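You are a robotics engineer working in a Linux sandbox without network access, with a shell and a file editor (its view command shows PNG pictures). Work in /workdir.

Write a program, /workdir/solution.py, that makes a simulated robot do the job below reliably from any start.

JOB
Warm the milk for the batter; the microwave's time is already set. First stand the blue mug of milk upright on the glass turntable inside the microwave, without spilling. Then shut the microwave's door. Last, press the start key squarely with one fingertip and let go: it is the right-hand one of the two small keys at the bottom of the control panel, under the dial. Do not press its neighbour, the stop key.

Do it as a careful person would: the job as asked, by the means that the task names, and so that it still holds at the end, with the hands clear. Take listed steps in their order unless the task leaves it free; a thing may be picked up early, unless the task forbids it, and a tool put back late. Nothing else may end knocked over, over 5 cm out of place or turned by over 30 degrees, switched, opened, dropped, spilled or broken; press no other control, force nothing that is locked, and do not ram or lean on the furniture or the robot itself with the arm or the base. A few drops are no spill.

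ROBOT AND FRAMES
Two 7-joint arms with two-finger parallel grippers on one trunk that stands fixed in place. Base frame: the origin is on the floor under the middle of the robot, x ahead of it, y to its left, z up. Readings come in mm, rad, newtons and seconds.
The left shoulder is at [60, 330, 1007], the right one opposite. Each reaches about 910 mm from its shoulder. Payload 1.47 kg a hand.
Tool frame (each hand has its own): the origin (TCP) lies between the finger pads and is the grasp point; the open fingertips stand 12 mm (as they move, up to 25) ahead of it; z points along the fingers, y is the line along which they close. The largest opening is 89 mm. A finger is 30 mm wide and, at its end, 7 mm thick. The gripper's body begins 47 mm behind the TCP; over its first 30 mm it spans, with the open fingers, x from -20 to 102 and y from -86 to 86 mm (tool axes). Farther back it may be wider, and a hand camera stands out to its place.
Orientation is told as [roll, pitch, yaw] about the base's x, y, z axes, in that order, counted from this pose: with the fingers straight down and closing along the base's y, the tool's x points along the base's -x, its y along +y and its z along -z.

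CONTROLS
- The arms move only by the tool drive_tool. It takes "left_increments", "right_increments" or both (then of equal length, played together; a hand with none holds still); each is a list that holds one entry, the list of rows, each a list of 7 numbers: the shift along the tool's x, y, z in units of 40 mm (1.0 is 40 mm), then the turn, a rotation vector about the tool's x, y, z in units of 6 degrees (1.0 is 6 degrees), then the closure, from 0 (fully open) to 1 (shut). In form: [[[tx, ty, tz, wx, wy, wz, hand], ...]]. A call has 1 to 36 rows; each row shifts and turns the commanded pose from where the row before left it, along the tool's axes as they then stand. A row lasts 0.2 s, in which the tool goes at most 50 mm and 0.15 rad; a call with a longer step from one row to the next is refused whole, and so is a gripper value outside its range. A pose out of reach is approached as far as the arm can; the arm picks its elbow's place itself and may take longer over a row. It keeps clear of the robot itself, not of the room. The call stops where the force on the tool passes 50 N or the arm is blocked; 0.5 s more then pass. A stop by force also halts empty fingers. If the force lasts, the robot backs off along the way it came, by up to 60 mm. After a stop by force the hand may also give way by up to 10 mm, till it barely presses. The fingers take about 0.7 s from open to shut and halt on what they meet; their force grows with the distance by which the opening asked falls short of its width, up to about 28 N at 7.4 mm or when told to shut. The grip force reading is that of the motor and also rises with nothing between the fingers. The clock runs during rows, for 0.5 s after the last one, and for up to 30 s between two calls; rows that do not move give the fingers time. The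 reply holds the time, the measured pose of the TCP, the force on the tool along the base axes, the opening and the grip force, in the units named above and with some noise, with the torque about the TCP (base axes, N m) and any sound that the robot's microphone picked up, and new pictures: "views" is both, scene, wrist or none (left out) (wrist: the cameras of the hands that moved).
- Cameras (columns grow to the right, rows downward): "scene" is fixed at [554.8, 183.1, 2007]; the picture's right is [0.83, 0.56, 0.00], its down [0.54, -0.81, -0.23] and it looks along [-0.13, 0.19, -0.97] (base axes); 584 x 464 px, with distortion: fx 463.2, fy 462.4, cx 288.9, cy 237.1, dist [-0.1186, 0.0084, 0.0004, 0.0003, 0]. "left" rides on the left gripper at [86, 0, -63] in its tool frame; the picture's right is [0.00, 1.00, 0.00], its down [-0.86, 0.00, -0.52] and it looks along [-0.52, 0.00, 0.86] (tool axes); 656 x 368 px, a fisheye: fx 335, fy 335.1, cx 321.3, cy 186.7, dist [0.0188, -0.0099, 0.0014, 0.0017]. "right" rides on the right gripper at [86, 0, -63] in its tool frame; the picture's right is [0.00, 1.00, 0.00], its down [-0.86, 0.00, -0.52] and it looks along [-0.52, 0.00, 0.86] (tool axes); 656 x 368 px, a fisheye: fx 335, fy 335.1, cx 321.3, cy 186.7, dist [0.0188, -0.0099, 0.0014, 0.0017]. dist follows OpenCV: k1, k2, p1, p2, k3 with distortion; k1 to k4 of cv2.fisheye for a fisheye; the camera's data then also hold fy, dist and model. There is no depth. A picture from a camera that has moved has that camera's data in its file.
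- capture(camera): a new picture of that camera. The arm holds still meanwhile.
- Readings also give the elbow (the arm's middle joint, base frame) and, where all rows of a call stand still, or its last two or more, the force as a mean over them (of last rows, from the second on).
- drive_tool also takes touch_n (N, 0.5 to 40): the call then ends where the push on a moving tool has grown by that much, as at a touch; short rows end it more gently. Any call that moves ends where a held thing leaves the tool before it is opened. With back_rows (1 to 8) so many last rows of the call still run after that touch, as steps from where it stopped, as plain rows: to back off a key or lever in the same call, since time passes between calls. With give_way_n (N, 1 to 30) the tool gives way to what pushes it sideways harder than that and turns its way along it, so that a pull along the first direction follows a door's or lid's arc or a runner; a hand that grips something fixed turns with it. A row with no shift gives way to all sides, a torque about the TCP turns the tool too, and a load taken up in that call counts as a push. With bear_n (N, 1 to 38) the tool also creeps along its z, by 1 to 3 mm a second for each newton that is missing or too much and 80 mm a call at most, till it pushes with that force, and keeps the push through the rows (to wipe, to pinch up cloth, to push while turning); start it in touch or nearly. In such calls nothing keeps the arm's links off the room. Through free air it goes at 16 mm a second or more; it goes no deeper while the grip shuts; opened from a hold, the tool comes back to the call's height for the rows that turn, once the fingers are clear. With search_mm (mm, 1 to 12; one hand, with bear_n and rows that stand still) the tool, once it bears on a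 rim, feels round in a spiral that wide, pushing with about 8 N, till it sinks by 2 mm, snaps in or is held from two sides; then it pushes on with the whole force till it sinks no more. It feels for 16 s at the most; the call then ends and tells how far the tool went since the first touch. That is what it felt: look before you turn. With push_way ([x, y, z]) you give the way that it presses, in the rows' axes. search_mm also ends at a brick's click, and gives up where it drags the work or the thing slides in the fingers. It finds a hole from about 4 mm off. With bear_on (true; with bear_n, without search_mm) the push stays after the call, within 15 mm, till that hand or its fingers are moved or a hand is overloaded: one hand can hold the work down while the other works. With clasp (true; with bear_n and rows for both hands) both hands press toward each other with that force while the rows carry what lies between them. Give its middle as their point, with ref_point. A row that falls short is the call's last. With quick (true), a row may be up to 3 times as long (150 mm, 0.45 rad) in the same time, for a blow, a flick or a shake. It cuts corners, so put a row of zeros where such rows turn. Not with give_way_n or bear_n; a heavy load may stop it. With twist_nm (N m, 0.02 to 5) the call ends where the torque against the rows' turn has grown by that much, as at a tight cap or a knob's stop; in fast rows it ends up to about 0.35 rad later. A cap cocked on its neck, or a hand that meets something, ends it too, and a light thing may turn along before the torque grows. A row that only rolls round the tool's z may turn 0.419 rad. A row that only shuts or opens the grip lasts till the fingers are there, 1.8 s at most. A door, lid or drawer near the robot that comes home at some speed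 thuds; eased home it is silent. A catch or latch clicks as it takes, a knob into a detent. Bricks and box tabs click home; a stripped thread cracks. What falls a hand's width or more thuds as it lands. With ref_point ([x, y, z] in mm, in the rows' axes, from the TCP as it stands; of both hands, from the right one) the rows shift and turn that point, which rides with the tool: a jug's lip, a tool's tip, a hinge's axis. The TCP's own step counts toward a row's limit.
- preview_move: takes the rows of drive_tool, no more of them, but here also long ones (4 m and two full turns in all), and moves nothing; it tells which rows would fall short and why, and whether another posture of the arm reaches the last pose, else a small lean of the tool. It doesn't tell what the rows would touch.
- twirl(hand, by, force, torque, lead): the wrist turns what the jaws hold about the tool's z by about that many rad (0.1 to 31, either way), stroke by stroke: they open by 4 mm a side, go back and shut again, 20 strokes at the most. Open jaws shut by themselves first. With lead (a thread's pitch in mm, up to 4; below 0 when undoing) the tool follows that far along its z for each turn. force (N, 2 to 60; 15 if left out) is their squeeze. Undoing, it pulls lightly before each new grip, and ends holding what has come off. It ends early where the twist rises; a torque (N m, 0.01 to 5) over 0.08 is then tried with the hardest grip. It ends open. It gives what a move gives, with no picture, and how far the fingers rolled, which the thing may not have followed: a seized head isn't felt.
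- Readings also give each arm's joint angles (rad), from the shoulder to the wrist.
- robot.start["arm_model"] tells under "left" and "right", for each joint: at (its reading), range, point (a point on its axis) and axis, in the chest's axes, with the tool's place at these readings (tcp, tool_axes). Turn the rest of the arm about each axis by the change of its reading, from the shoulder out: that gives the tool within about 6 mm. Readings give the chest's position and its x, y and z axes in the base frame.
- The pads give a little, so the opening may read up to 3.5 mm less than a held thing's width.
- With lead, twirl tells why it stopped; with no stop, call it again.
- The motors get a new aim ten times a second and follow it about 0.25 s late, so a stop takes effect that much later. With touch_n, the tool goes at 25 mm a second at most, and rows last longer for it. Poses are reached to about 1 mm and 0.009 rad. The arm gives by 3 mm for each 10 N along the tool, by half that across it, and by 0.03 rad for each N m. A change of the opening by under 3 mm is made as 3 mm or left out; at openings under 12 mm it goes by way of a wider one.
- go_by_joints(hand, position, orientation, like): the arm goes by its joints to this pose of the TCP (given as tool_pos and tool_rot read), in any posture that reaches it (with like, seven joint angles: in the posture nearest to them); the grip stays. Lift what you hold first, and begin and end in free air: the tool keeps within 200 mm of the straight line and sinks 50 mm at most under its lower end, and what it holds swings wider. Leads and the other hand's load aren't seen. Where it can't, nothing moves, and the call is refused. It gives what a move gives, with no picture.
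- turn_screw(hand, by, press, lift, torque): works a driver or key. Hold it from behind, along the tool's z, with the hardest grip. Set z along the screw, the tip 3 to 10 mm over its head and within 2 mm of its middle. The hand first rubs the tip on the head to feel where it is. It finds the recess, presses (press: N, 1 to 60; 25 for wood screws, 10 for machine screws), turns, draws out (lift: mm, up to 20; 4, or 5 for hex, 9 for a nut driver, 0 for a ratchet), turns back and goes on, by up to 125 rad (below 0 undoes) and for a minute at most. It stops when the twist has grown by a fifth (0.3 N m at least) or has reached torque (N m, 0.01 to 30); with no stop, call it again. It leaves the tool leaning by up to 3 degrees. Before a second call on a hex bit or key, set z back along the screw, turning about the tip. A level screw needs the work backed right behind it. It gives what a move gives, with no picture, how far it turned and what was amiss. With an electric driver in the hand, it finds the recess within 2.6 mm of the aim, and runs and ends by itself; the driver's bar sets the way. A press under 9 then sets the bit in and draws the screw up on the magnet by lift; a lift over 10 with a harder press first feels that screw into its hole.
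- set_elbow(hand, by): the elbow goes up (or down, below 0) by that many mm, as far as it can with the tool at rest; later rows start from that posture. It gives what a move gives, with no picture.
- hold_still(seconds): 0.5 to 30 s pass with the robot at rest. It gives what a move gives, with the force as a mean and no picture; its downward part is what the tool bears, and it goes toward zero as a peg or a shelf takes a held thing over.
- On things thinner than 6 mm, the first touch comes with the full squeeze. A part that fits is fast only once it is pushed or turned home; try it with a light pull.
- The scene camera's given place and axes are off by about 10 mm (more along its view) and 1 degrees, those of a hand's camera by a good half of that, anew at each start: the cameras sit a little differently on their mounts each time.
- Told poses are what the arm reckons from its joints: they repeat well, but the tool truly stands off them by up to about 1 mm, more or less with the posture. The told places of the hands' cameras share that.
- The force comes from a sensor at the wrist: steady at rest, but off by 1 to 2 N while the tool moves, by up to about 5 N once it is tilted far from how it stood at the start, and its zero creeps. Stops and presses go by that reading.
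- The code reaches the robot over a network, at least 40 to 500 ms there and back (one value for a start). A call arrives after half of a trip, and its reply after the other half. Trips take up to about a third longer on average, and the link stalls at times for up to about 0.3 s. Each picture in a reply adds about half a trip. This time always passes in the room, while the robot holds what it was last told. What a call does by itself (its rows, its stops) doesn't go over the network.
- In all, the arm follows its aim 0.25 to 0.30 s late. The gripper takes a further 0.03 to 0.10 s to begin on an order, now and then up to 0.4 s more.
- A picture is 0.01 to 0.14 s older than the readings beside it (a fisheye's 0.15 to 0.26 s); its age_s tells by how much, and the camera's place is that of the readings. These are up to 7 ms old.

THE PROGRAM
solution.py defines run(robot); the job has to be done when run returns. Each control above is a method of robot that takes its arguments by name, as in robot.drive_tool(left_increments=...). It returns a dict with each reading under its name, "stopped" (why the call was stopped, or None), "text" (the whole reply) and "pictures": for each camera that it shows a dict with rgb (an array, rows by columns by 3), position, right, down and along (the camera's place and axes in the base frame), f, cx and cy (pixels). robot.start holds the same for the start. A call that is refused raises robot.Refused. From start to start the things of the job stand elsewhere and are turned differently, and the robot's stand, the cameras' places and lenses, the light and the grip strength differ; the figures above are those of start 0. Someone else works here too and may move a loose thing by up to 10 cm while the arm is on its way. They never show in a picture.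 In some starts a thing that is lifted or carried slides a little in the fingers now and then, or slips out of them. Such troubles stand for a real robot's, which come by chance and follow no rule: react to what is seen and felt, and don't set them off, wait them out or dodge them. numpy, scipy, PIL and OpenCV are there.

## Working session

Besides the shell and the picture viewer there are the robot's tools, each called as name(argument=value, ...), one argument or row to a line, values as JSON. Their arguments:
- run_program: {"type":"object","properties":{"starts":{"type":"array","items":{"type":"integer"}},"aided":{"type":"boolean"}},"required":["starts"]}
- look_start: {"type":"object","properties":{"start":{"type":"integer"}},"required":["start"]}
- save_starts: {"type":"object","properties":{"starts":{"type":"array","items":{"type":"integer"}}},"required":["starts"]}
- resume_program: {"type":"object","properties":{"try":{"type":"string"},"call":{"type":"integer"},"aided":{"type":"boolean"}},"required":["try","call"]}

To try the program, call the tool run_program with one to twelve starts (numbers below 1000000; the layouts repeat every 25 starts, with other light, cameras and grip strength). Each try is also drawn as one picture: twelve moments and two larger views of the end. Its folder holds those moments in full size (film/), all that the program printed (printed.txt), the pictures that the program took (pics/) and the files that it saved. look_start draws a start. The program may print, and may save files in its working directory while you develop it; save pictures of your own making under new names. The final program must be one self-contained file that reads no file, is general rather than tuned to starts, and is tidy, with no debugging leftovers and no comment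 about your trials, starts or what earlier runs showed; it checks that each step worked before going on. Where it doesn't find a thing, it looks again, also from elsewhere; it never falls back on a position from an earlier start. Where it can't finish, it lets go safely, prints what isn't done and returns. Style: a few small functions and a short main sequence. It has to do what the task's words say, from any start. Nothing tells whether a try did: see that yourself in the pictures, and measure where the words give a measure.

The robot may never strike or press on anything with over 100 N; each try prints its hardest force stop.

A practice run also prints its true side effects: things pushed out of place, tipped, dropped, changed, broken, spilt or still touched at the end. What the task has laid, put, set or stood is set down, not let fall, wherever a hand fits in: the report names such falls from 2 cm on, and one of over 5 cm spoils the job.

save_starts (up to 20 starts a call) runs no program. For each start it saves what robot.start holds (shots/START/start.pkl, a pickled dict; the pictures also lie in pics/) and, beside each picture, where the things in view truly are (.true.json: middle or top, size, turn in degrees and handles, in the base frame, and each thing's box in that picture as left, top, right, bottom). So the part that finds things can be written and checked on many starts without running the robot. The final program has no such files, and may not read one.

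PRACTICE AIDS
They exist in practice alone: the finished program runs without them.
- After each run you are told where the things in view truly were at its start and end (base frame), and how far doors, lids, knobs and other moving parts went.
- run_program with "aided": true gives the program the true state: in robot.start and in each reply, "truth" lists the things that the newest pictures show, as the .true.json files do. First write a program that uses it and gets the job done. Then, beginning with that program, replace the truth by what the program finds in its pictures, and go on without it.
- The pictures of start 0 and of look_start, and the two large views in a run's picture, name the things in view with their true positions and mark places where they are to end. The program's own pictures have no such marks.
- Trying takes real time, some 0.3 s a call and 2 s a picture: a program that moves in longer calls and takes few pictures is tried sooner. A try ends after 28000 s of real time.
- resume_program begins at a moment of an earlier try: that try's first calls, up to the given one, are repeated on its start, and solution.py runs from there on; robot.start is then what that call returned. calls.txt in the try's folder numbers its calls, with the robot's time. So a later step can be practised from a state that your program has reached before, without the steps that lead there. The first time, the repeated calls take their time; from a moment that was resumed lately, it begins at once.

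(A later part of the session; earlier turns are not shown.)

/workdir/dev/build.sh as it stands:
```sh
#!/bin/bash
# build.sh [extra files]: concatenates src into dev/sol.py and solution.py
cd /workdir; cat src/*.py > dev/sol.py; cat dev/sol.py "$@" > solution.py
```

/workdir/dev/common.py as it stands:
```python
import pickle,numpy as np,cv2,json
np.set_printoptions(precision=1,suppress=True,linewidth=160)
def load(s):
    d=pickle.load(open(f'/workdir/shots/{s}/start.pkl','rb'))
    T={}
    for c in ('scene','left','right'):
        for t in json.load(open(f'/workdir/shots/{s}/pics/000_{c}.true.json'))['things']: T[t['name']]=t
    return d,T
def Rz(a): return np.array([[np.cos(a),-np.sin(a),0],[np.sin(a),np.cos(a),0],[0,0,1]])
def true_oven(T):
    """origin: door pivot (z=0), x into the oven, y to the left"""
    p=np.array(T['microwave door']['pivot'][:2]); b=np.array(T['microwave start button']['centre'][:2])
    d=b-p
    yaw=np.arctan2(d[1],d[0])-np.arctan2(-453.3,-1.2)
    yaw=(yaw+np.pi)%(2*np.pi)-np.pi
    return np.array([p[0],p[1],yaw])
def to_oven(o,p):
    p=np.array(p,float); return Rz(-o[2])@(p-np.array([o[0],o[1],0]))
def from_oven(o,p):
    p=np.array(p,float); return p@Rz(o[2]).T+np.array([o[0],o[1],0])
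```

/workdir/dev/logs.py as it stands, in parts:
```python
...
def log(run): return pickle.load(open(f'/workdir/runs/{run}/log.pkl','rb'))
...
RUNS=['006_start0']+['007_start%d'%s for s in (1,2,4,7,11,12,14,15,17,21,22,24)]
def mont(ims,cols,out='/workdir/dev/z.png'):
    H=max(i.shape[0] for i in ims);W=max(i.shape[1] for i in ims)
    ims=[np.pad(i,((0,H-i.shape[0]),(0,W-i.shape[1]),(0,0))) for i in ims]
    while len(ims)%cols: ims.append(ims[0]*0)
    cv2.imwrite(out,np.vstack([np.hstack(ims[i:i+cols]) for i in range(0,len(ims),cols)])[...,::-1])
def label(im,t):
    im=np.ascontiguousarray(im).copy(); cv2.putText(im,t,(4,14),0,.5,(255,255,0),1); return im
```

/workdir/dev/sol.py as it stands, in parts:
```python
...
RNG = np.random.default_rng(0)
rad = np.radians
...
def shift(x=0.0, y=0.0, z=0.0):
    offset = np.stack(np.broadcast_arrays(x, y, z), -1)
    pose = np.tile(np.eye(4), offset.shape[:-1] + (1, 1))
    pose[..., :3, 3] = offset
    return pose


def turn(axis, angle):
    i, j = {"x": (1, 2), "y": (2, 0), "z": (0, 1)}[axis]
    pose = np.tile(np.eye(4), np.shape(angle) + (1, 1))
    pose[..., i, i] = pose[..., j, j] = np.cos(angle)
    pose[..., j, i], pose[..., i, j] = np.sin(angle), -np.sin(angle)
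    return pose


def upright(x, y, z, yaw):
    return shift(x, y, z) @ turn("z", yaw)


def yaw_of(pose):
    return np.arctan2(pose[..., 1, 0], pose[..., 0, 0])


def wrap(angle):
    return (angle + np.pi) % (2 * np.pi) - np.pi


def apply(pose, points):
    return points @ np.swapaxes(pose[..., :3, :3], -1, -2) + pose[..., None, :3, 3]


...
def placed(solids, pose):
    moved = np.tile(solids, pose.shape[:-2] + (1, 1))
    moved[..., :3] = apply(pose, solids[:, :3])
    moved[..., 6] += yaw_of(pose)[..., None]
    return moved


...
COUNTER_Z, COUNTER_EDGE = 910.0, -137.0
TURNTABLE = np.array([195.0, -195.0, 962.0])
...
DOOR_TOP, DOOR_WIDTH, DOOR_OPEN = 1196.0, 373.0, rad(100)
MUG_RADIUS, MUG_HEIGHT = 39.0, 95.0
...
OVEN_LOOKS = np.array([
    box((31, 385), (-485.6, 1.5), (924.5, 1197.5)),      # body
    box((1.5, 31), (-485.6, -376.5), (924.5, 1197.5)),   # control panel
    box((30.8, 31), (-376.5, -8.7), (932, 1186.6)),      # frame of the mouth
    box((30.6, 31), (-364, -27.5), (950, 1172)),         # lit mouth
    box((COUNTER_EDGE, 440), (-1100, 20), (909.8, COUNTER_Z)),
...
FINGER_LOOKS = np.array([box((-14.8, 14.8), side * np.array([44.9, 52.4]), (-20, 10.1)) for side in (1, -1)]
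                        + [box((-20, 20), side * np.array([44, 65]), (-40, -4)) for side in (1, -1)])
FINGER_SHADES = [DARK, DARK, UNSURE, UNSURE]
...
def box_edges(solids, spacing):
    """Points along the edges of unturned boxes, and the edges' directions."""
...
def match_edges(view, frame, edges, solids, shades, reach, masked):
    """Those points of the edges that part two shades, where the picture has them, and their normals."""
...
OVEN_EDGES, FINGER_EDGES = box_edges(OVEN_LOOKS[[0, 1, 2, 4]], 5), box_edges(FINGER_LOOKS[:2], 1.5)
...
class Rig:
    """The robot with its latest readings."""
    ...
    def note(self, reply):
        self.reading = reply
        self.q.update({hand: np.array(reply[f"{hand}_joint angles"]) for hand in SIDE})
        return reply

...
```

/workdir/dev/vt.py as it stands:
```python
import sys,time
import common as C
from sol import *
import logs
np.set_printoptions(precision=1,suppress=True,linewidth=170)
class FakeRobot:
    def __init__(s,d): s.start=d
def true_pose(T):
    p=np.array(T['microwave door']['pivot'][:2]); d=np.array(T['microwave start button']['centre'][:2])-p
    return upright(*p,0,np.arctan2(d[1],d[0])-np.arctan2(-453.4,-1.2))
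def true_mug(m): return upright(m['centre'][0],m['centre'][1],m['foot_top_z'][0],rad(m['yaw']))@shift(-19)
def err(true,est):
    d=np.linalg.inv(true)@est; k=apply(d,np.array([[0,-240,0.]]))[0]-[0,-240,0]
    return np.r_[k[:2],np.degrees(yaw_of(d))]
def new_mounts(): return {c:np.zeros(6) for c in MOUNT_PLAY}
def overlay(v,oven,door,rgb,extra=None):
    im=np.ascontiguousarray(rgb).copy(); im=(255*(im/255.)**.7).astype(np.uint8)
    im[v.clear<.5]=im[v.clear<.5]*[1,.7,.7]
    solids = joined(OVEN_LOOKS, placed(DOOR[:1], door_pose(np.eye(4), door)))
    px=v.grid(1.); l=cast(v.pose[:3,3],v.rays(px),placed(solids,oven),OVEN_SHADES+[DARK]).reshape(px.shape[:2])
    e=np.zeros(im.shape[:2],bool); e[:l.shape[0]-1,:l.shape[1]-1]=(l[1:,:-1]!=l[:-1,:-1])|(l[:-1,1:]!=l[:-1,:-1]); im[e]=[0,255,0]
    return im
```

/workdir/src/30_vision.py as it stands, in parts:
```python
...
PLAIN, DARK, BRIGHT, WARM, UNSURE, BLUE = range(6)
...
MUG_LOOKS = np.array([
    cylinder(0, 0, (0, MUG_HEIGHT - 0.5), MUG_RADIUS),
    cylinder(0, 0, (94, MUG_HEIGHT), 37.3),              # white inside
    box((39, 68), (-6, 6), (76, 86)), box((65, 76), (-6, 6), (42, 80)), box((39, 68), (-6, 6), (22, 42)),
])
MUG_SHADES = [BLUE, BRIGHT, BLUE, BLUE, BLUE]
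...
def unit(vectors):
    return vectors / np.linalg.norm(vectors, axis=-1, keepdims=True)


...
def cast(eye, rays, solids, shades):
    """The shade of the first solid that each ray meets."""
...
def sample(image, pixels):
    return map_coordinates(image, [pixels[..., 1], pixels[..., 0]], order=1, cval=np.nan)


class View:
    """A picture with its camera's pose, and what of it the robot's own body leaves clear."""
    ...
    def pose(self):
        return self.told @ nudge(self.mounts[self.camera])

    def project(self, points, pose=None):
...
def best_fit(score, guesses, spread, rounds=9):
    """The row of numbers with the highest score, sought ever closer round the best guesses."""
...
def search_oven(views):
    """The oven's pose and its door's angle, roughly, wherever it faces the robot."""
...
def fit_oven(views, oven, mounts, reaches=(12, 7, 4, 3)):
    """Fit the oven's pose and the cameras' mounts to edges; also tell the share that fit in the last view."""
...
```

```bash
cd /workdir; cat >> src/30_vision.py <<'EOF'


def mug_match(view, mugs, spacing, under_lamp):
    """How well the blue in a view agrees with mugs at these poses, from -1 to 1."""
    eye = view.pose[:3, 3]
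    middles = mugs[:, :3, 3] + [0, 0, MUG_HEIGHT / 2]
    across = unit(np.cross(middles - eye, view.pose[:3, 1]))
    down = unit(np.cross(middles - eye, across))
    a, b = np.mgrid[-90:90:spacing, -90:90:spacing].reshape(2, -1, 1)
    near = np.hypot(a, b)[:, 0] < 90
    points = middles[:, None] + a[near] * across[:, None] + b[near] * down[:, None]
    pixels = view.project(points)
    clear = sample(view.clear, pixels) > 0.5
    seen = np.clip(np.nan_to_num(sample(view.blue, pixels)), -1 if under_lamp else 0.02, 0.2)
    expected = cast(eye, points - eye, placed(MUG_LOOKS, mugs), MUG_SHADES) == BLUE
    centred = lambda values: clear * (values - (clear * values).sum(1, keepdims=True)
                                      / np.maximum(clear.sum(1, keepdims=True), 1))
    seen, expected = centred(seen), centred(expected)
    return (seen * expected).mean(1) / np.sqrt(((seen ** 2).mean(1) + 0.02 ** 2) * ((expected ** 2).mean(1) + 0.02))


def search_mug(view, oven, under_lamp=False):
    """The pose of the mug on the counter, or else in the oven, and how well it matches the view."""
    floor = TURNTABLE[2] if under_lamp else COUNTER_Z
    low, high = ((30, -345), (345, -45)) if under_lamp else ((COUNTER_EDGE, -1300), (120, 20))
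    mugs = lambda rows: oven @ upright(rows[..., 0], rows[..., 1], floor, rows[..., 2])
    spots = RNG.uniform(low, high, (4000, 2))
    pixels = view.project(apply(oven, np.c_[spots, floor + RNG.uniform(30, 90, len(spots))]))
    blueness = np.nan_to_num(sample(view.blue, pixels), nan=-1) - (sample(view.clear, pixels) < 0.5)
    spots = np.repeat(spots[np.argsort(-blueness)[:100]], 25, 0)
    guesses = np.c_[RNG.normal(spots, 30), RNG.uniform(-np.pi, np.pi, len(spots))]
    row, _ = best_fit(lambda rows: mug_match(view, mugs(rows), 9, under_lamp), guesses, (14, 14, 1.2), 4)
    guesses = np.c_[np.tile(row[:2], (60, 1)), row[2] + np.linspace(-np.pi, np.pi, 60, endpoint=False)]
    row, match = best_fit(lambda rows: mug_match(view, mugs(rows), 3.5, under_lamp), guesses, (4, 4, 0.2), 6)
    return mugs(row), match


def search_rim(view, mug, tool):
    """The pose of the mug between the fingers, by its white rim, and how sharply that is seen."""
    angles = np.linspace(0, 2 * np.pi, 60, endpoint=False)
    circle = np.c_[np.cos(angles), np.sin(angles), 0 * angles]
    rim = upright(*mug[:3, 3], yaw_of(tool @ turn("z", -np.pi / 2)))
    rim = rim @ shift(z=MUG_HEIGHT)
    back = np.linalg.inv(upright(*(mug[:3, 3] + [0, 0, MUG_HEIGHT]), yaw_of(rim))) @ mug
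    rims = lambda rows: rim @ shift(*np.moveaxis(rows[..., :3], -1, 0)) @ turn("x", rows[..., 3])
    shade = np.log(view.grey + 0.15) - 2 * view.blue

    def score(rows, width):
        inner, outer = (sample(shade, view.project(apply(rims(rows), circle * (37.3 + side * width))))
                        for side in (-1, 1))
        return np.clip(np.nan_to_num(inner - outer) / 0.4, -1, 1).mean(1)

    guesses = RNG.uniform((-7, -12, -30, -0.3), (7, 12, 12, 0.3), (9000, 4))
    row, _ = best_fit(lambda rows: score(rows, 1.2), guesses, (2, 2, 3, 0.06), 4)
    row, sharpness = best_fit(lambda rows: score(rows, 0.6), row[None], (1, 1, 1, 0.02), 6)
    return rims(row) @ back, sharpness
EOF
cat > dev/v2.py <<'EOF'
from vt import *
def sequence(run):
    L=logs.log(run); rig=Rig(FakeRobot(L[0][3])); T={}
    for i,(m,tag,k,rep) in enumerate(L):
        if 't' in rep: rig.note(rep)
        for t in rep.get('truth',[]): T[t['name']]=t
        for c,p in rep.get('pictures',{}).items(): yield i,tag,c,p,rig,T
if __name__=='__main__':
  for run in [logs.RUNS[int(a)] for a in sys.argv[1:]]:
    M=new_mounts(); V=[]; o=None; print(run)
    for i,tag,c,p,rig,T in sequence(run):
        v=View(c,p,rig,M); v.door=rad(T['microwave door']['now']) if 'microwave door' in T else DOOR_OPEN
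        if i==0:
            V.append(v)
            if len(V)==3: o,d=search_oven(V); tr=true_pose(T); o,sh=fit_oven(V,o,M)
            continue
        out=''
        if tag in('rest','survey','mugtop','pregrasp','inside','shut','prekey'):
            V.append(v); t=time.time(); o,sh=fit_oven(V,o,M,(7,4,3)); out='oven %s %.2f t%.1f'%(err(tr,o),sh,time.time()-t)
        tm=true_mug(T['mug'])
        if tag in('rest','survey','mugtop','pregrasp','inside'):
            t=time.time(); m,q=search_mug(v,o,tag=='inside'); out+=' mug %s yaw %.0f q %.2f t%.1f'%(m[:2,3]-tm[:2,3],np.degrees(wrap(yaw_of(m)-yaw_of(tm))),q,time.time()-t)
        if tag in('held','lifted','front','hover'):
            t=time.time(); m,q=search_rim(v,tm,rig.pose(c)); out+=' rim %s tilt %.1f (%s) q %.2f t%.1f'%((m@[0,0,47,1]-tm@[0,0,47,1])[:3],np.degrees(np.arccos(m[2,2])),T['mug']['tilt'],q,time.time()-t)
        if out: print('  ',i,tag,c[0],out,flush=True)
EOF
dev/build.sh dev/spy.py dev/probe1.py; cd dev; export OMP_NUM_THREADS=1; (python3 v2.py 0 1 2 3 4 5 6 > o1.txt 2>&1 &  python3 v2.py 7 8 9 10 11 12 > o2.txt 2>&1; wait); cat o1.txt o2.txt
```

```text
006_start0
   10 rest s oven [ 0.2 -3.8  0.4] 0.94 t1.7 mug [3.2 0.5] yaw 0 q 0.46 t2.2
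   14 survey r oven [-0.4  0.9  0.7] 0.95 t0.8 mug [5.6 1.4] yaw -164 q 0.85 t1.6
   17 mugtop r oven [-0.5  0.5  0.3] 0.88 t0.9 mug [ 0.9 -0.2] yaw 0 q 0.77 t2.2
   27 pregrasp l oven [-0.4 -0.7  0.3] 0.26 t1.6 mug [2.2 0.7] yaw 24 q 0.78 t2.6
   30 held l  rim [-1.9 -0.9  3.4] tilt 2.1 (0) q 0.78 t0.6
   32 lifted l  rim [-2.1 -0.4  3.6] tilt 0.9 (0) q 0.75 t0.6
   35 front l  rim [ 0.2 -1.6  3.4] tilt 1.2 (0) q 0.70 t0.5
   37 hover l  rim [-0.4 -2.8  3.9] tilt 2.5 (0) q 0.64 t0.5
   44 inside l oven [0.  1.  0.4] 0.93 t1.4 mug [-4.1  3.8] yaw -129 q 0.77 t1.9
   75 shut r oven [-0.2  1.   0.4] 0.89 t1.7
   85 prekey l oven [ 0.2 -0.   0.3] 1.00 t1.8
007_start1
   9 rest s oven [-0.9  0.3  0. ] 0.99 t0.5 mug [0.6 1.5] yaw 4 q 0.71 t1.4
   12 survey l oven [-0.3 -2.6 -0.1] 0.97 t0.6 mug [-4.5 -2.7] yaw 3 q 0.84 t1.6
   23 mugtop r oven [ 0.6 -1.6  0. ] 0.88 t0.8 mug [-0.3  0.4] yaw 2 q 0.68 t1.7
   31 pregrasp r oven [ 1.  -0.2  0.1] 0.90 t2.0 mug [95.8 21.8] yaw 13 q 0.32 t1.6
   34 held r  rim [19.1  6.7  2.3] tilt 19.9 (0) q 0.45 t0.5
   36 lifted r  rim [15.5  4.5  1.9] tilt 15.6 (0) q 0.47 t0.6
   38 front r  rim [ 11.4 -11.5   2.3] tilt 15.4 (0) q 0.47 t0.5
   40 hover r  rim [ 8.9 -8.9  1. ] tilt 11.9 (0) q 0.45 t0.4
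   57 mugtop l oven [-0.5  0.1  0.3] 0.91 t1.6 mug [-0.   0.9] yaw -1 q 0.73 t2.0
   69 pregrasp r oven [ 0.6 -1.4  0.1] 0.67 t1.4 mug [ 0.5 -1.3] yaw -23 q 0.79 t1.8
   72 held r  rim [-0.   1.1  2.3] tilt 0.6 (0) q 0.64 t0.3
   74 lifted r  rim [0.2 0.6 2.7] tilt 0.4 (1) q 0.58 t0.5
   76 front r  rim [-0.6  0.8  2.6] tilt 0.1 (0) q 0.65 t0.3
   78 hover r  rim [-1.3  0.3  2.4] tilt 0.8 (0) q 0.58 t0.5
   93 inside r oven [ 0.4 -1.7  0.1] 0.91 t1.2 mug [2.9 0.4] yaw 156 q 0.80 t1.7
   124 shut l oven [ 0.4 -1.5  0.1] 0.87 t2.7
   137 prekey r oven [ 0.5 -0.7  0.1] 0.89 t3.5
007_start2
   10 rest s oven [ 1.  -0.8 -0.1] 0.93 t0.4 mug [-4.6 -0.1] yaw -0 q 0.44 t2.2
   17 survey l oven [ 1.4 -1.9 -0.1] 0.89 t0.9 mug [ 0.5 -3.8] yaw 156 q 0.78 t2.0
   22 mugtop l oven [ 1.5 -1.4  0. ] 0.87 t0.8 mug [-0.5 -2.8] yaw -2 q 0.72 t1.5
   27 pregrasp l oven [ 1.6 -1.   0.1] 0.54 t1.2 mug [ 2.2 -2.3] yaw -2 q 0.79 t1.5
   30 held l  rim [ 0.3  0.4 -2.4] tilt 3.9 (0) q 0.38 t0.3
   32 lifted l  rim [ 0.1 -0.7 -2.8] tilt 5.3 (0) q 0.39 t0.4
   35 front l  rim [13.3  4.4 -2.7] tilt 11.5 (0) q 0.26 t0.4
   37 hover l  rim [13.3  5.6 -3. ] tilt 11.4 (0) q 0.27 t0.4
   55 mugtop r oven [ 1.7 -1.1  0.2] 0.91 t1.2 mug [1.3 0.7] yaw 1 q 0.76 t1.6
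   66 pregrasp l oven [ 1.6 -1.4  0.2] 0.74 t1.4 mug [0.6 2.3] yaw 25 q 0.81 t1.7
   69 held l  rim [-0.9 -0.5  2.7] tilt 0.5 (0) q 0.73 t0.4
   71 lifted l  rim [-1.7 -0.9  3.3] tilt 1.4 (0) q 0.72 t0.4
   73 front l  rim [-1.5 -0.3  2.5] tilt 0.7 (0) q 0.69 t0.4
   75 hover l  rim [-0.8 -0.4  3.5] tilt 1.9 (0) q 0.66 t0.4
   82 inside l oven [ 1.  -1.1  0.3] 0.89 t1.5 mug [3.5 1.9] yaw -174 q 0.78 t1.4
   108 shut l oven [ 1.1 -1.1  0.3] 0.85 t1.6
   121 prekey r oven [ 1.2 -1.3  0.3] 1.00 t1.3
007_start4
   11 rest s oven [2.2 0.8 0.6] 0.77 t0.4 mug [297.6 248.7] yaw 35 q 0.03 t1.1
   18 survey l oven [-0.4 -0.8  0.1] 0.92 t0.5 mug [ 1.  -4.4] yaw 3 q 0.79 t1.2
   20 mugtop l oven [0.9 0.3 0.4] 0.91 t1.4 mug [ 3.5 -2.2] yaw -2 q 0.76 t1.7
   25 pregrasp l oven [0.8 0.1 0.3] 0.68 t0.9 mug [ 1.4 -1.9] yaw 44 q 0.80 t1.4
   28 held l  rim [-1.1 -0.9  2.7] tilt 0.6 (0) q 0.77 t0.3
   30 lifted l  rim [ 0.3 -1.2  2.7] tilt 0.8 (1) q 0.55 t0.3
   32 front l  rim [-1.6 -1.6  4.2] tilt 1.9 (1) q 0.58 t0.3
   34 hover l  rim [-2.1 -1.4  4.1] tilt 1.6 (0) q 0.64 t0.3
   41 inside l oven [ 0.6 -0.4  0.3] 0.88 t1.3 mug [3.9 4.3] yaw -120 q 0.78 t1.5
007_start7
   9 rest s oven [ 2.9  0.4 -0.2] 0.94 t0.7 mug [1.1 5.9] yaw 3 q 0.53 t1.9
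   13 survey l oven [-1.  -3.2  0.1] 0.97 t1.5 mug [-1.  -4.6] yaw -4 q 0.84 t1.6
   19 mugtop r oven [-0.5 -0.   0.2] 0.87 t2.2 mug [-0.9  0.4] yaw 1 q 0.73 t2.9
   23 pregrasp r oven [-0.2 -0.7  0.2] 0.55 t1.5 mug [-1.5 -1.3] yaw 0 q 0.61 t2.2
   26 held r  rim [-0.5 -1.2  4.3] tilt 3.6 (0) q 0.82 t0.6
   28 lifted r  rim [-5.1  3.6  4.9] tilt 8.9 (0) q 0.83 t0.5
   30 front r  rim [ 0.7 -0.7  3.5] tilt 3.1 (0) q 0.82 t0.5
   32 hover r  rim [ 0.8 -4.7  4.6] tilt 4.4 (0) q 0.83 t0.5
   47 mugtop l oven [ 0.5 -0.6  0.1] 0.97 t1.7 mug [-0.3 -0.8] yaw -0 q 0.70 t2.2
   51 pregrasp l oven [ 0.5 -0.7  0.1] 0.67 t1.8 mug [ 0.8 -1.2] yaw 1 q 0.80 t2.4
   54 held l  rim [-0.9 -0.5  1.8] tilt 1.2 (0) q 0.71 t0.4
   56 lifted l  rim [-0.9 -0.8  2.2] tilt 1.4 (1) q 0.71 t0.5
   58 front l  rim [-1.8 -0.7  2.6] tilt 0.7 (0) q 0.78 t0.5
   60 hover l  rim [-2.8 -1.5  3.8] tilt 0.2 (1) q 0.78 t0.5
   67 inside l oven [ 0.3 -0.8  0.1] 0.97 t2.8 mug [0.5 2.4] yaw 72 q 0.76 t2.4
   99 shut r oven [ 0.2 -0.7  0.2] 0.83 t3.3
   103 prekey r oven [ 0.2 -0.7  0.2] 1.00 t2.9
007_start11
   9 rest s oven [ 1.4 -1.1  0.2] 0.88 t0.7 mug [-13.6 -21.9] yaw -9 q 0.34 t2.3
   16 survey l oven [ 1.2 -0.9  0.1] 0.94 t1.3 mug [-0.1 -1.9] yaw 1 q 0.76 t2.6
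   28 mugtop r oven [1.4 0.3 0.2] 0.88 t1.4 mug [-0.2  0.4] yaw 2 q 0.68 t2.9
   43 pregrasp l oven [ 1.6 -0.2  0.2] 0.51 t1.8 mug [ 0.2 -1.1] yaw 2 q 0.75 t3.2
   46 held l  rim [1.1 1.5 2. ] tilt 3.5 (0) q 0.73 t0.7
   48 lifted l  rim [1.2 1.8 2. ] tilt 4.0 (0) q 0.72 t0.8
   50 front l  rim [-1.1  1.   2.7] tilt 1.6 (0) q 0.73 t0.7
   52 hover l  rim [-2.4  1.4  3. ] tilt 1.3 (0) q 0.74 t0.8
   59 inside l oven [ 1.6 -0.2  0.2] 0.93 t2.7 mug [3.8 4.2] yaw 7 q 0.75 t3.1
   85 shut l oven [ 1.5 -0.3  0.2] 0.43 t2.9
   100 prekey r oven [ 1.5 -0.4  0.2] 1.00 t2.8
007_start12
   10 rest s oven [2.4 1.1 0. ] 0.81 t0.9 mug [2.9 1.4] yaw -0 q 0.67 t3.0
   13 survey l oven [ 0.8 -0.3  0. ] 0.98 t1.4 mug [0.2 0.2] yaw 3 q 0.76 t2.3
   17 mugtop l oven [ 0.7 -0.7 -0. ] 0.93 t0.7 mug [-0.4  0.8] yaw 2 q 0.76 t1.5
   28 pregrasp r oven [ 1.1 -0.6  0. ] 0.74 t1.0 mug [52.3 90.7] yaw -168 q 0.38 t2.8
   31 held r  rim [0.6 2.1 4. ] tilt 0.2 (0) q 0.66 t0.8
007_start14
   10 rest s oven [ 1.7 -1.3  0. ] 0.86 t0.8 mug [ 2.6 -1.6] yaw 2 q 0.77 t1.6
   14 survey l oven [ 0.  -1.9 -0.1] 0.92 t0.9 mug [-4.6 -0.9] yaw 171 q 0.79 t1.8
   22 mugtop r oven [ 1.3 -1.1 -0.1] 0.90 t0.8 mug [-2.4 -2. ] yaw -3 q 0.70 t1.8
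   29 pregrasp r oven [ 1.5 -1.1  0. ] 0.71 t1.4 mug [-0.4 -1.2] yaw 2 q 0.79 t1.7
   32 held r  rim [-1.4  1.1  3.6] tilt 1.9 (0) q 0.48 t0.4
007_start15
   10 rest s oven [ 1.3 -2.9 -0.1] 0.92 t0.7 mug [0.6 0.3] yaw -1 q 0.64 t2.5
   13 survey l oven [ 0.1 -3.9 -0.1] 0.96 t1.2 mug [-2.1  1.4] yaw 2 q 0.77 t2.4
   17 mugtop l oven [1.8 1.1 0.5] 0.48 t1.2 mug [3.6 0.7] yaw 1 q 0.78 t2.5
   29 pregrasp r oven [ 1.5 -2.4  0.2] 0.60 t2.1 mug [-0. -1.] yaw -25 q 0.80 t3.3
   32 held r  rim [-1.9 -0.7  3.5] tilt 6.2 (0) q 0.42 t1.0
   34 lifted r  rim [-0.4 -1.2  2.5] tilt 0.9 (1) q 0.54 t0.9
   36 front r  rim [-0.5 -0.7  3.3] tilt 1.5 (1) q 0.56 t0.7
   38 hover r  rim [-0.3 -0.6  3. ] tilt 0.4 (1) q 0.52 t0.3
   47 inside r oven [ 1.7 -3.1  0.2] 0.84 t1.2 mug [ 5.5 -0.4] yaw -38 q 0.82 t1.5
   100 shut l oven [ 1.7 -2.9  0.1] 0.77 t1.7
   113 prekey r oven [ 1.5 -2.3  0.2] 1.00 t1.5
007_start17
   11 rest s oven [ 0.9 -1.4  0.1] 0.71 t1.2 mug [-0.4  1.6] yaw 3 q 0.46 t2.1
   22 mugtop l oven [ 0.6 -1.7  0.1] 0.90 t1.5 mug [0.6 0.1] yaw 0 q 0.75 t1.8
   25 pregrasp l oven [ 0.5 -1.7 -0. ] 0.67 t1.0 mug [2.6 0.7] yaw -37 q 0.84 t2.0
   28 held l  rim [-1.4 -0.6  1.8] tilt 0.2 (0) q 0.57 t0.4
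   30 lifted l  rim [-1.8  0.5  3.1] tilt 0.0 (1) q 0.55 t0.4
   32 front l  rim [-0.3  1.2  2. ] tilt 0.6 (1) q 0.59 t0.4
   34 hover l  rim [-1.2  0.4  1.8] tilt 1.0 (0) q 0.67 t0.4
   41 inside l oven [ 0.4 -1.7 -0. ] 0.98 t1.7 mug [0.4 6. ] yaw -7 q 0.77 t2.5
007_start21
   10 rest s oven [1.1 4.  0. ] 0.92 t0.6 mug [-0.5  7.2] yaw 2 q 0.57 t1.6
   14 survey r oven [0.2 0.7 0.3] 0.97 t0.7 mug [ 1.2 -3.1] yaw -3 q 0.85 t1.5
   18 mugtop r oven [0.2 0.1 0.2] 0.99 t1.7 mug [-0.5  2.6] yaw 4 q 0.79 t1.7
   33 mugtop r oven [ 0.5 -0.1  0.2] 0.88 t1.0 mug [-1.   0.8] yaw 1 q 0.77 t1.3
   38 pregrasp r oven [ 1.1 -1.1  0.1] 0.81 t1.0 mug [-107.1   -6.2] yaw -162 q 0.45 t1.4
   41 held r  rim [-4.2  2.9  3.6] tilt 6.3 (0) q 0.93 t0.3
   43 lifted r  rim [-3.9  2.2  4. ] tilt 4.8 (0) q 0.93 t0.3
   45 front r  rim [ 0.  -1.   5.2] tilt 0.6 (2) q 1.00 t0.3
   47 hover r  rim [-1.  -2.7  4.2] tilt 3.7 (2) q 1.00 t0.3
   63 mugtop l oven [ 1.  -1.   0.1] 0.85 t1.1 mug [ 0.4 -1.5] yaw -2 q 0.72 t1.3
   69 pregrasp l oven [ 1.1 -1.3  0.1] 0.96 t1.4 mug [ 88.4 -12.6] yaw -32 q 0.32 t1.3
   72 held l  rim [ 1.3 -3.5  3.5] tilt 3.2 (0) q 0.52 t0.2
   74 lifted l  rim [ 4.8 -9.6  5.7] tilt 10.2 (0) q 0.52 t0.2
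   76 front l  rim [4.6 2.2 3.6] tilt 3.6 (0) q 0.55 t0.2
   78 hover l  rim [3.4 1.6 3.7] tilt 2.1 (0) q 0.55 t0.2
   96 mugtop r oven [ 1.1 -1.3  0.1] 0.86 t1.2 mug [0.6 0.6] yaw -0 q 0.74 t1.3
   111 pregrasp l oven [ 1.4 -0.4  0.1] 0.71 t1.3 mug [ 0.7 -0.1] yaw 60 q 0.79 t1.2
   114 held l  rim [-0.3 -2.2  3. ] tilt 0.6 (0) q 0.71 t0.2
   116 lifted l  rim [-1.4 -1.5  3.3] tilt 1.4 (1) q 0.75 t0.3
   118 front l  rim [-1.7 -1.4  2.7] tilt 0.4 (0) q 0.65 t0.3
   120 hover l  rim [-3.3 -1.6  5. ] tilt 0.6 (1) q 0.68 t0.2
   128 inside l oven [ 1.3 -0.6  0.1] 0.82 t1.8 mug [5.3 1.7] yaw 51 q 0.80 t2.6
   157 shut l oven [ 1.3 -0.6  0.1] 0.88 t2.1
   169 prekey r oven [ 1.3 -0.2  0.1] 1.00 t2.3
007_start22
   10 rest s oven [ 0.5 -2.   0.2] 0.96 t0.4 mug [ 2.8 -0. ] yaw -3 q 0.33 t1.3
   31 mugtop r oven [ 0.5 -3.4 -0. ] 0.44 t0.8 mug [9.7 5.1] yaw -1 q 0.68 t2.0
   36 pregrasp r oven [ 0.6 -1.6 -0.4] 0.11 t2.1 mug [13.3 -1.7] yaw 2 q 0.77 t2.9
   39 held r  rim [14.9 -3.2 -2. ] tilt 1.6 (0) q 0.88 t0.8
   41 lifted r  rim [ 8.6 -1.7  5.8] tilt 5.4 (3) q 0.69 t0.6
   43 front r  rim [ 9.1 -1.4  5.1] tilt 4.6 (2) q 0.52 t0.4
   45 hover r  rim [13.1  1.4  1.5] tilt 1.7 (2) q 0.70 t0.6
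   52 inside r oven [ 0.7 -0.9 -0.8] 0.58 t1.6 mug [19.7 10.9] yaw -97 q 0.76 t2.0
007_start24
   10 rest s oven [ 0.1 -2.9  0.1] 0.91 t0.8 mug [-1.3 -1.9] yaw -1 q 0.76 t2.3
   29 mugtop l oven [ 0.8 -5.4  0.1] 0.76 t1.0 mug [1.3 2.6] yaw -1 q 0.72 t2.0
   34 pregrasp l oven [-0.3 -5.   0.3] 0.62 t0.7 mug [ 1.7 -0.5] yaw 1 q 0.83 t1.5
   37 held l  rim [-0.8  1.6  2.7] tilt 0.0 (0) q 0.73 t0.3
   39 lifted l  rim [-1.5  2.3  3.3] tilt 0.6 (0) q 0.67 t0.3
   42 front l  rim [-1.4  0.6  3. ] tilt 0.4 (0) q 0.75 t0.3
   44 hover l  rim [10.7  4.  15.7] tilt 4.7 (31) q 0.21 t0.3
   51 inside l oven [ 0.2 -2.1  0.2] 0.99 t1.0 mug [0.7 5. ] yaw -5 q 0.77 t1.3
```

```bash
cd /workdir/dev; cat > v3.py <<'EOF'
from v2 import *
want={'007_start22':(0,31,36),'007_start15':(17,),'006_start0':(27,),'007_start1':(31,34),'007_start2':(30,35),'007_start11':(85,100)}
ims=[]
for run,idx in want.items():
    M=new_mounts(); V=[]
    for i,tag,c,p,rig,T in sequence(run):
        if i>max(idx): break
        v=View(c,p,rig,M); v.door=rad(T['microwave door']['now']) if 'microwave door' in T else DOOR_OPEN
        if i==0:
            V.append(v); v.rgb=p['rgb']
            if len(V)==3:
                tr=true_pose(T); o,sh=fit_oven(V,tr,M)
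                if 0 in idx: v=[v for v in V if v.camera=='right'][0]; ims.append(logs.label(overlay(v,o,v.door,v.rgb),run))
            continue
        if tag in('rest','survey','mugtop','pregrasp','inside','shut','prekey'):
            V.append(v); o,sh=fit_oven(V,o,M,(7,4,3))
        if i in idx:
            im=overlay(v,o,v.door,p['rgb']); print(run,i,c,M[c][:3],np.degrees(M[c][3:]))
            tm=true_mug(T['mug']); a=np.linspace(0,6.28,40)
            for u in v.project(apply(tm,np.c_[37.3*np.cos(a),37.3*np.sin(a),95+0*a])): cv2.circle(im,tuple(np.round(u).astype(int)),1,(255,0,0),-1)
            if v.open_hand is not None:
                pts,f,n=match_edges(v,v.open_hand,FINGER_EDGES,FINGER_LOOKS,FINGER_SHADES,6,False)
                for u in v.project(apply(v.open_hand,pts)): cv2.circle(im,tuple(np.round(u).astype(int)),1,(0,255,255),-1)
            ims.append(logs.label(im,'%s %d %s'%(run,i,tag)))
logs.mont(ims,3)
EOF
OMP_NUM_THREADS=1 python3 v3.py
```

```text
007_start22 31 right [  1.3   4.6 -17.3] [0.1 0.4 0.5]
007_start22 36 right [  2.    4.2 -16.5] [0.1 0.3 0.6]
007_start15 17 left [ 1.5  1.3 -3.9] [-0.1 -0.5 -0.1]
006_start0 27 left [ 0.3  4.7 -0.3] [0.2 0.1 0.2]
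007_start1 31 right [ 2.  -3.9 -5.5] [-0.5 -0.7  0.5]
007_start1 34 right [ 2.  -3.9 -5.5] [-0.5 -0.7  0.5]
007_start2 30 left [ 1.6  0.1 -1.2] [ 0.  -0.3 -0.6]
007_start2 35 left [ 1.6  0.1 -1.2] [ 0.  -0.3 -0.6]
007_start11 85 left [-5.9 -1.2  0.5] [ 0.2 -0.  -0.2]
007_start11 100 right [-3.3  7.3 -0.4] [-0.1  0.3  0.4]
```

View /workdir/dev/z.png

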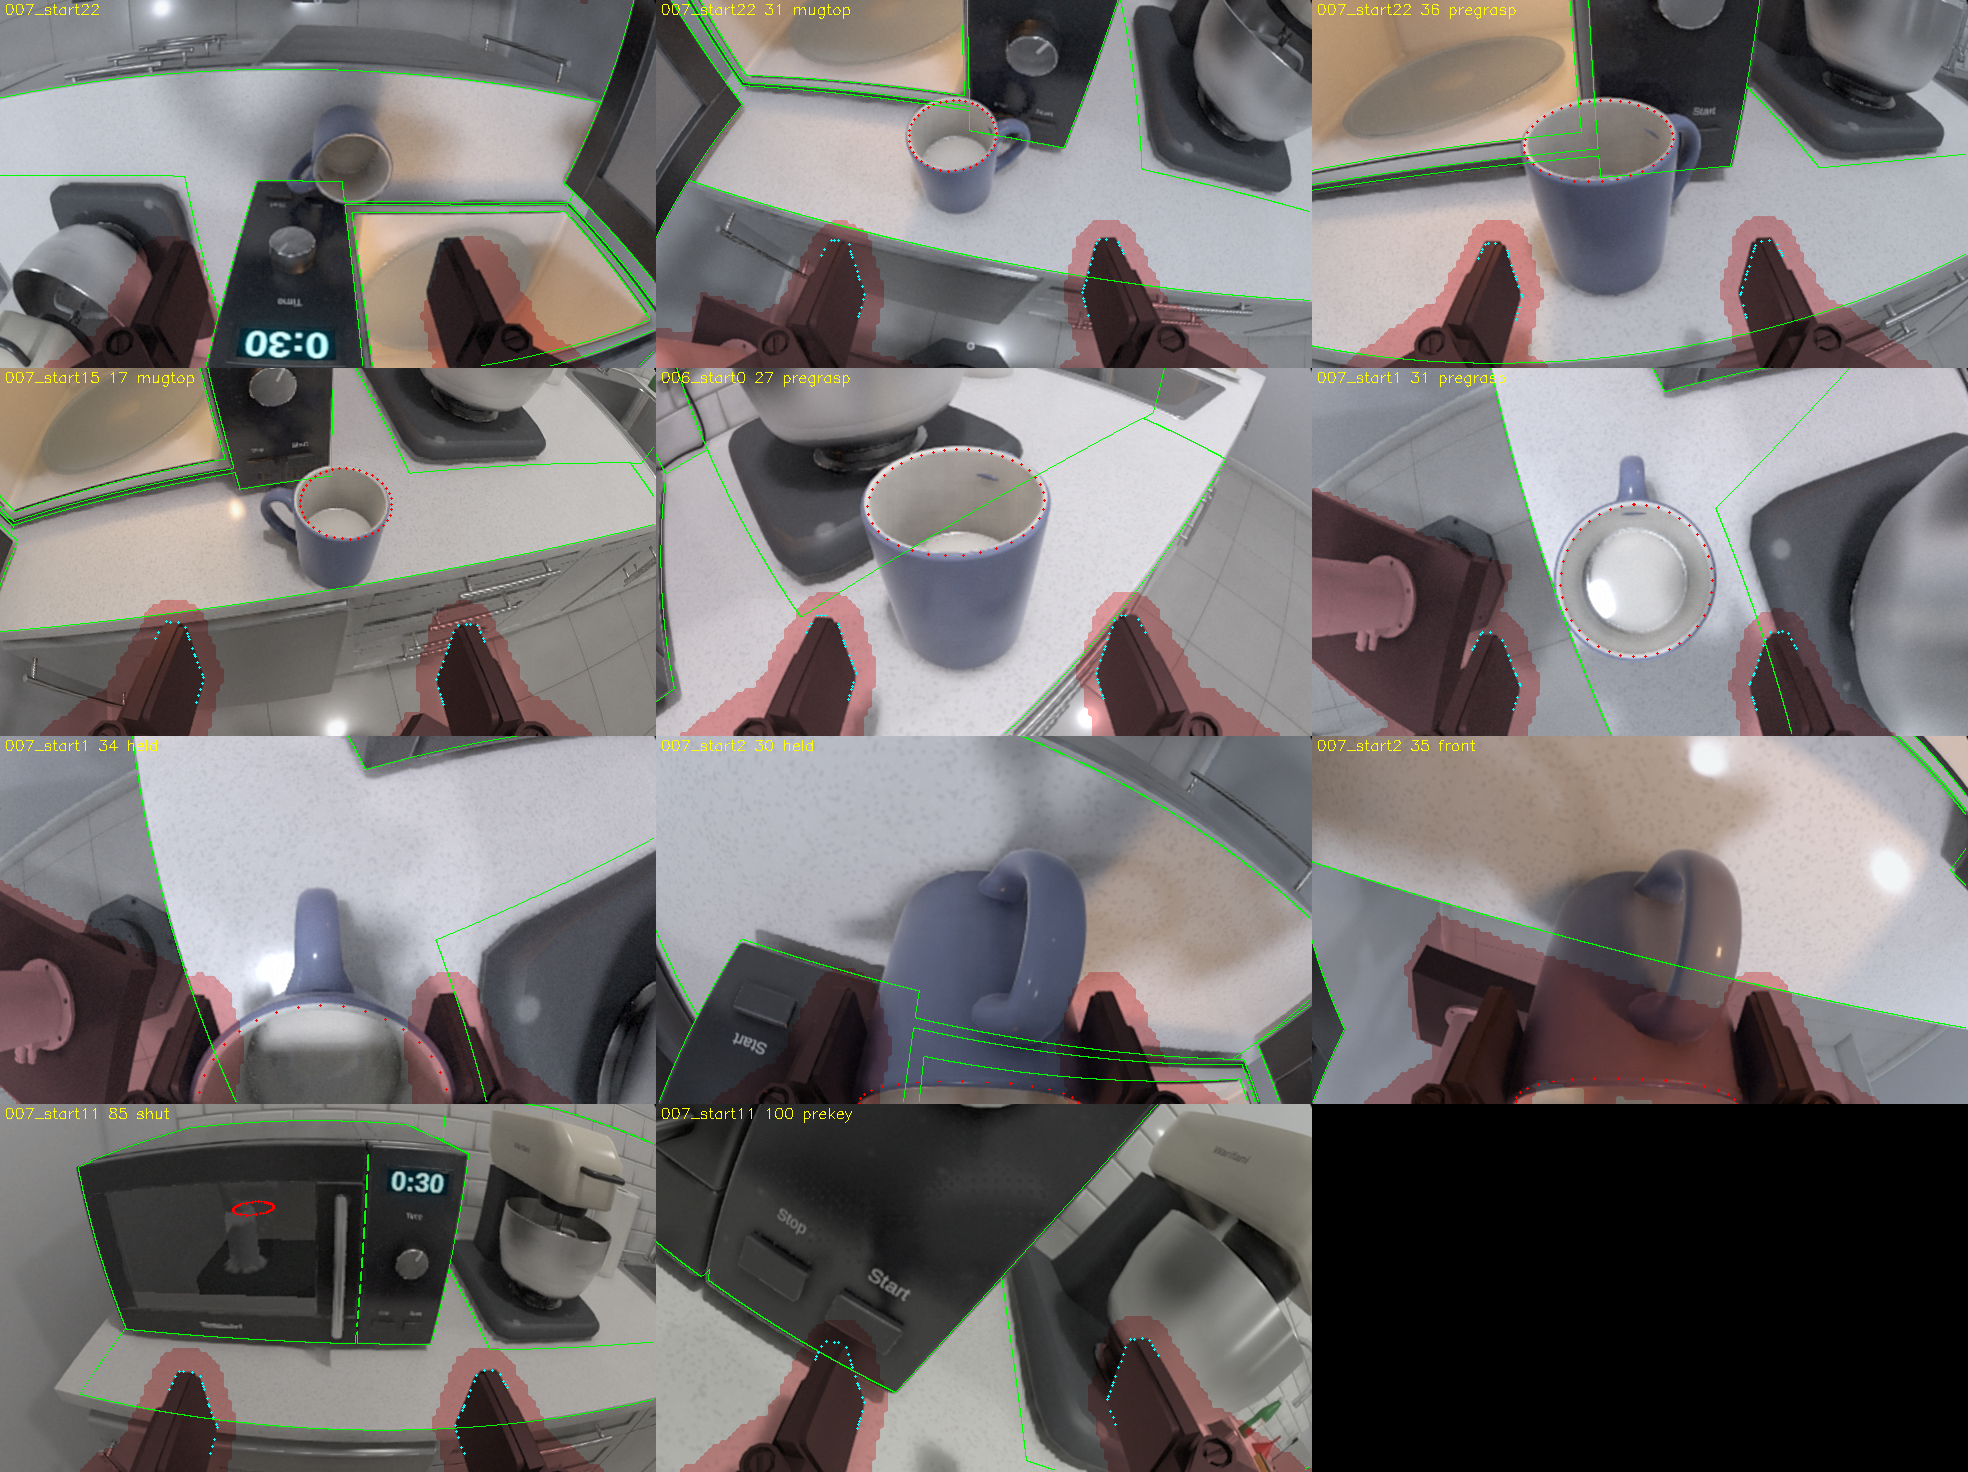

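```bash
cd /workdir/dev; cat > v4.py <<'EOF'
from v2 import *
import sol
sol.OVEN_EDGES=box_edges(OVEN_LOOKS[[0,1,2]],5)
ims=[]
for s in range(25):
    d,T=C.load(s); rig=Rig(FakeRobot(d)); M=new_mounts(); tr=true_pose(T)
    V=[View(c,d['pictures'][c],rig,M) for c in ('left','right','scene')]
    for v in V: v.door=DOOR_OPEN
    o,sh=fit_oven(V,tr,M); v=V[2]
    x,y=np.meshgrid(np.arange(450,-300,-2.5),np.arange(200,-1300,-2.5),indexing='ij')
    px=v.project(apply(o,np.stack([x,y,910+0*x],-1).reshape(-1,3))).reshape(x.shape+(2,)).astype(np.float32)
    im=cv2.remap(d['pictures']['scene']['rgb'],px[...,0],px[...,1],cv2.INTER_LINEAR)
    f=lambda x,y:(int((200-y)/2.5),int((450-x)/2.5))
    cv2.rectangle(im,f(-137,20),f(440,-1290),(0,255,0),1); cv2.rectangle(im,f(13,-595),f(365,-850),(255,0,0),1)
    ims.append(logs.label(im,str(s)))
logs.mont(ims,3)
EOF
OMP_NUM_THREADS=1 python3 v4.py
```

```text
(no output)
```

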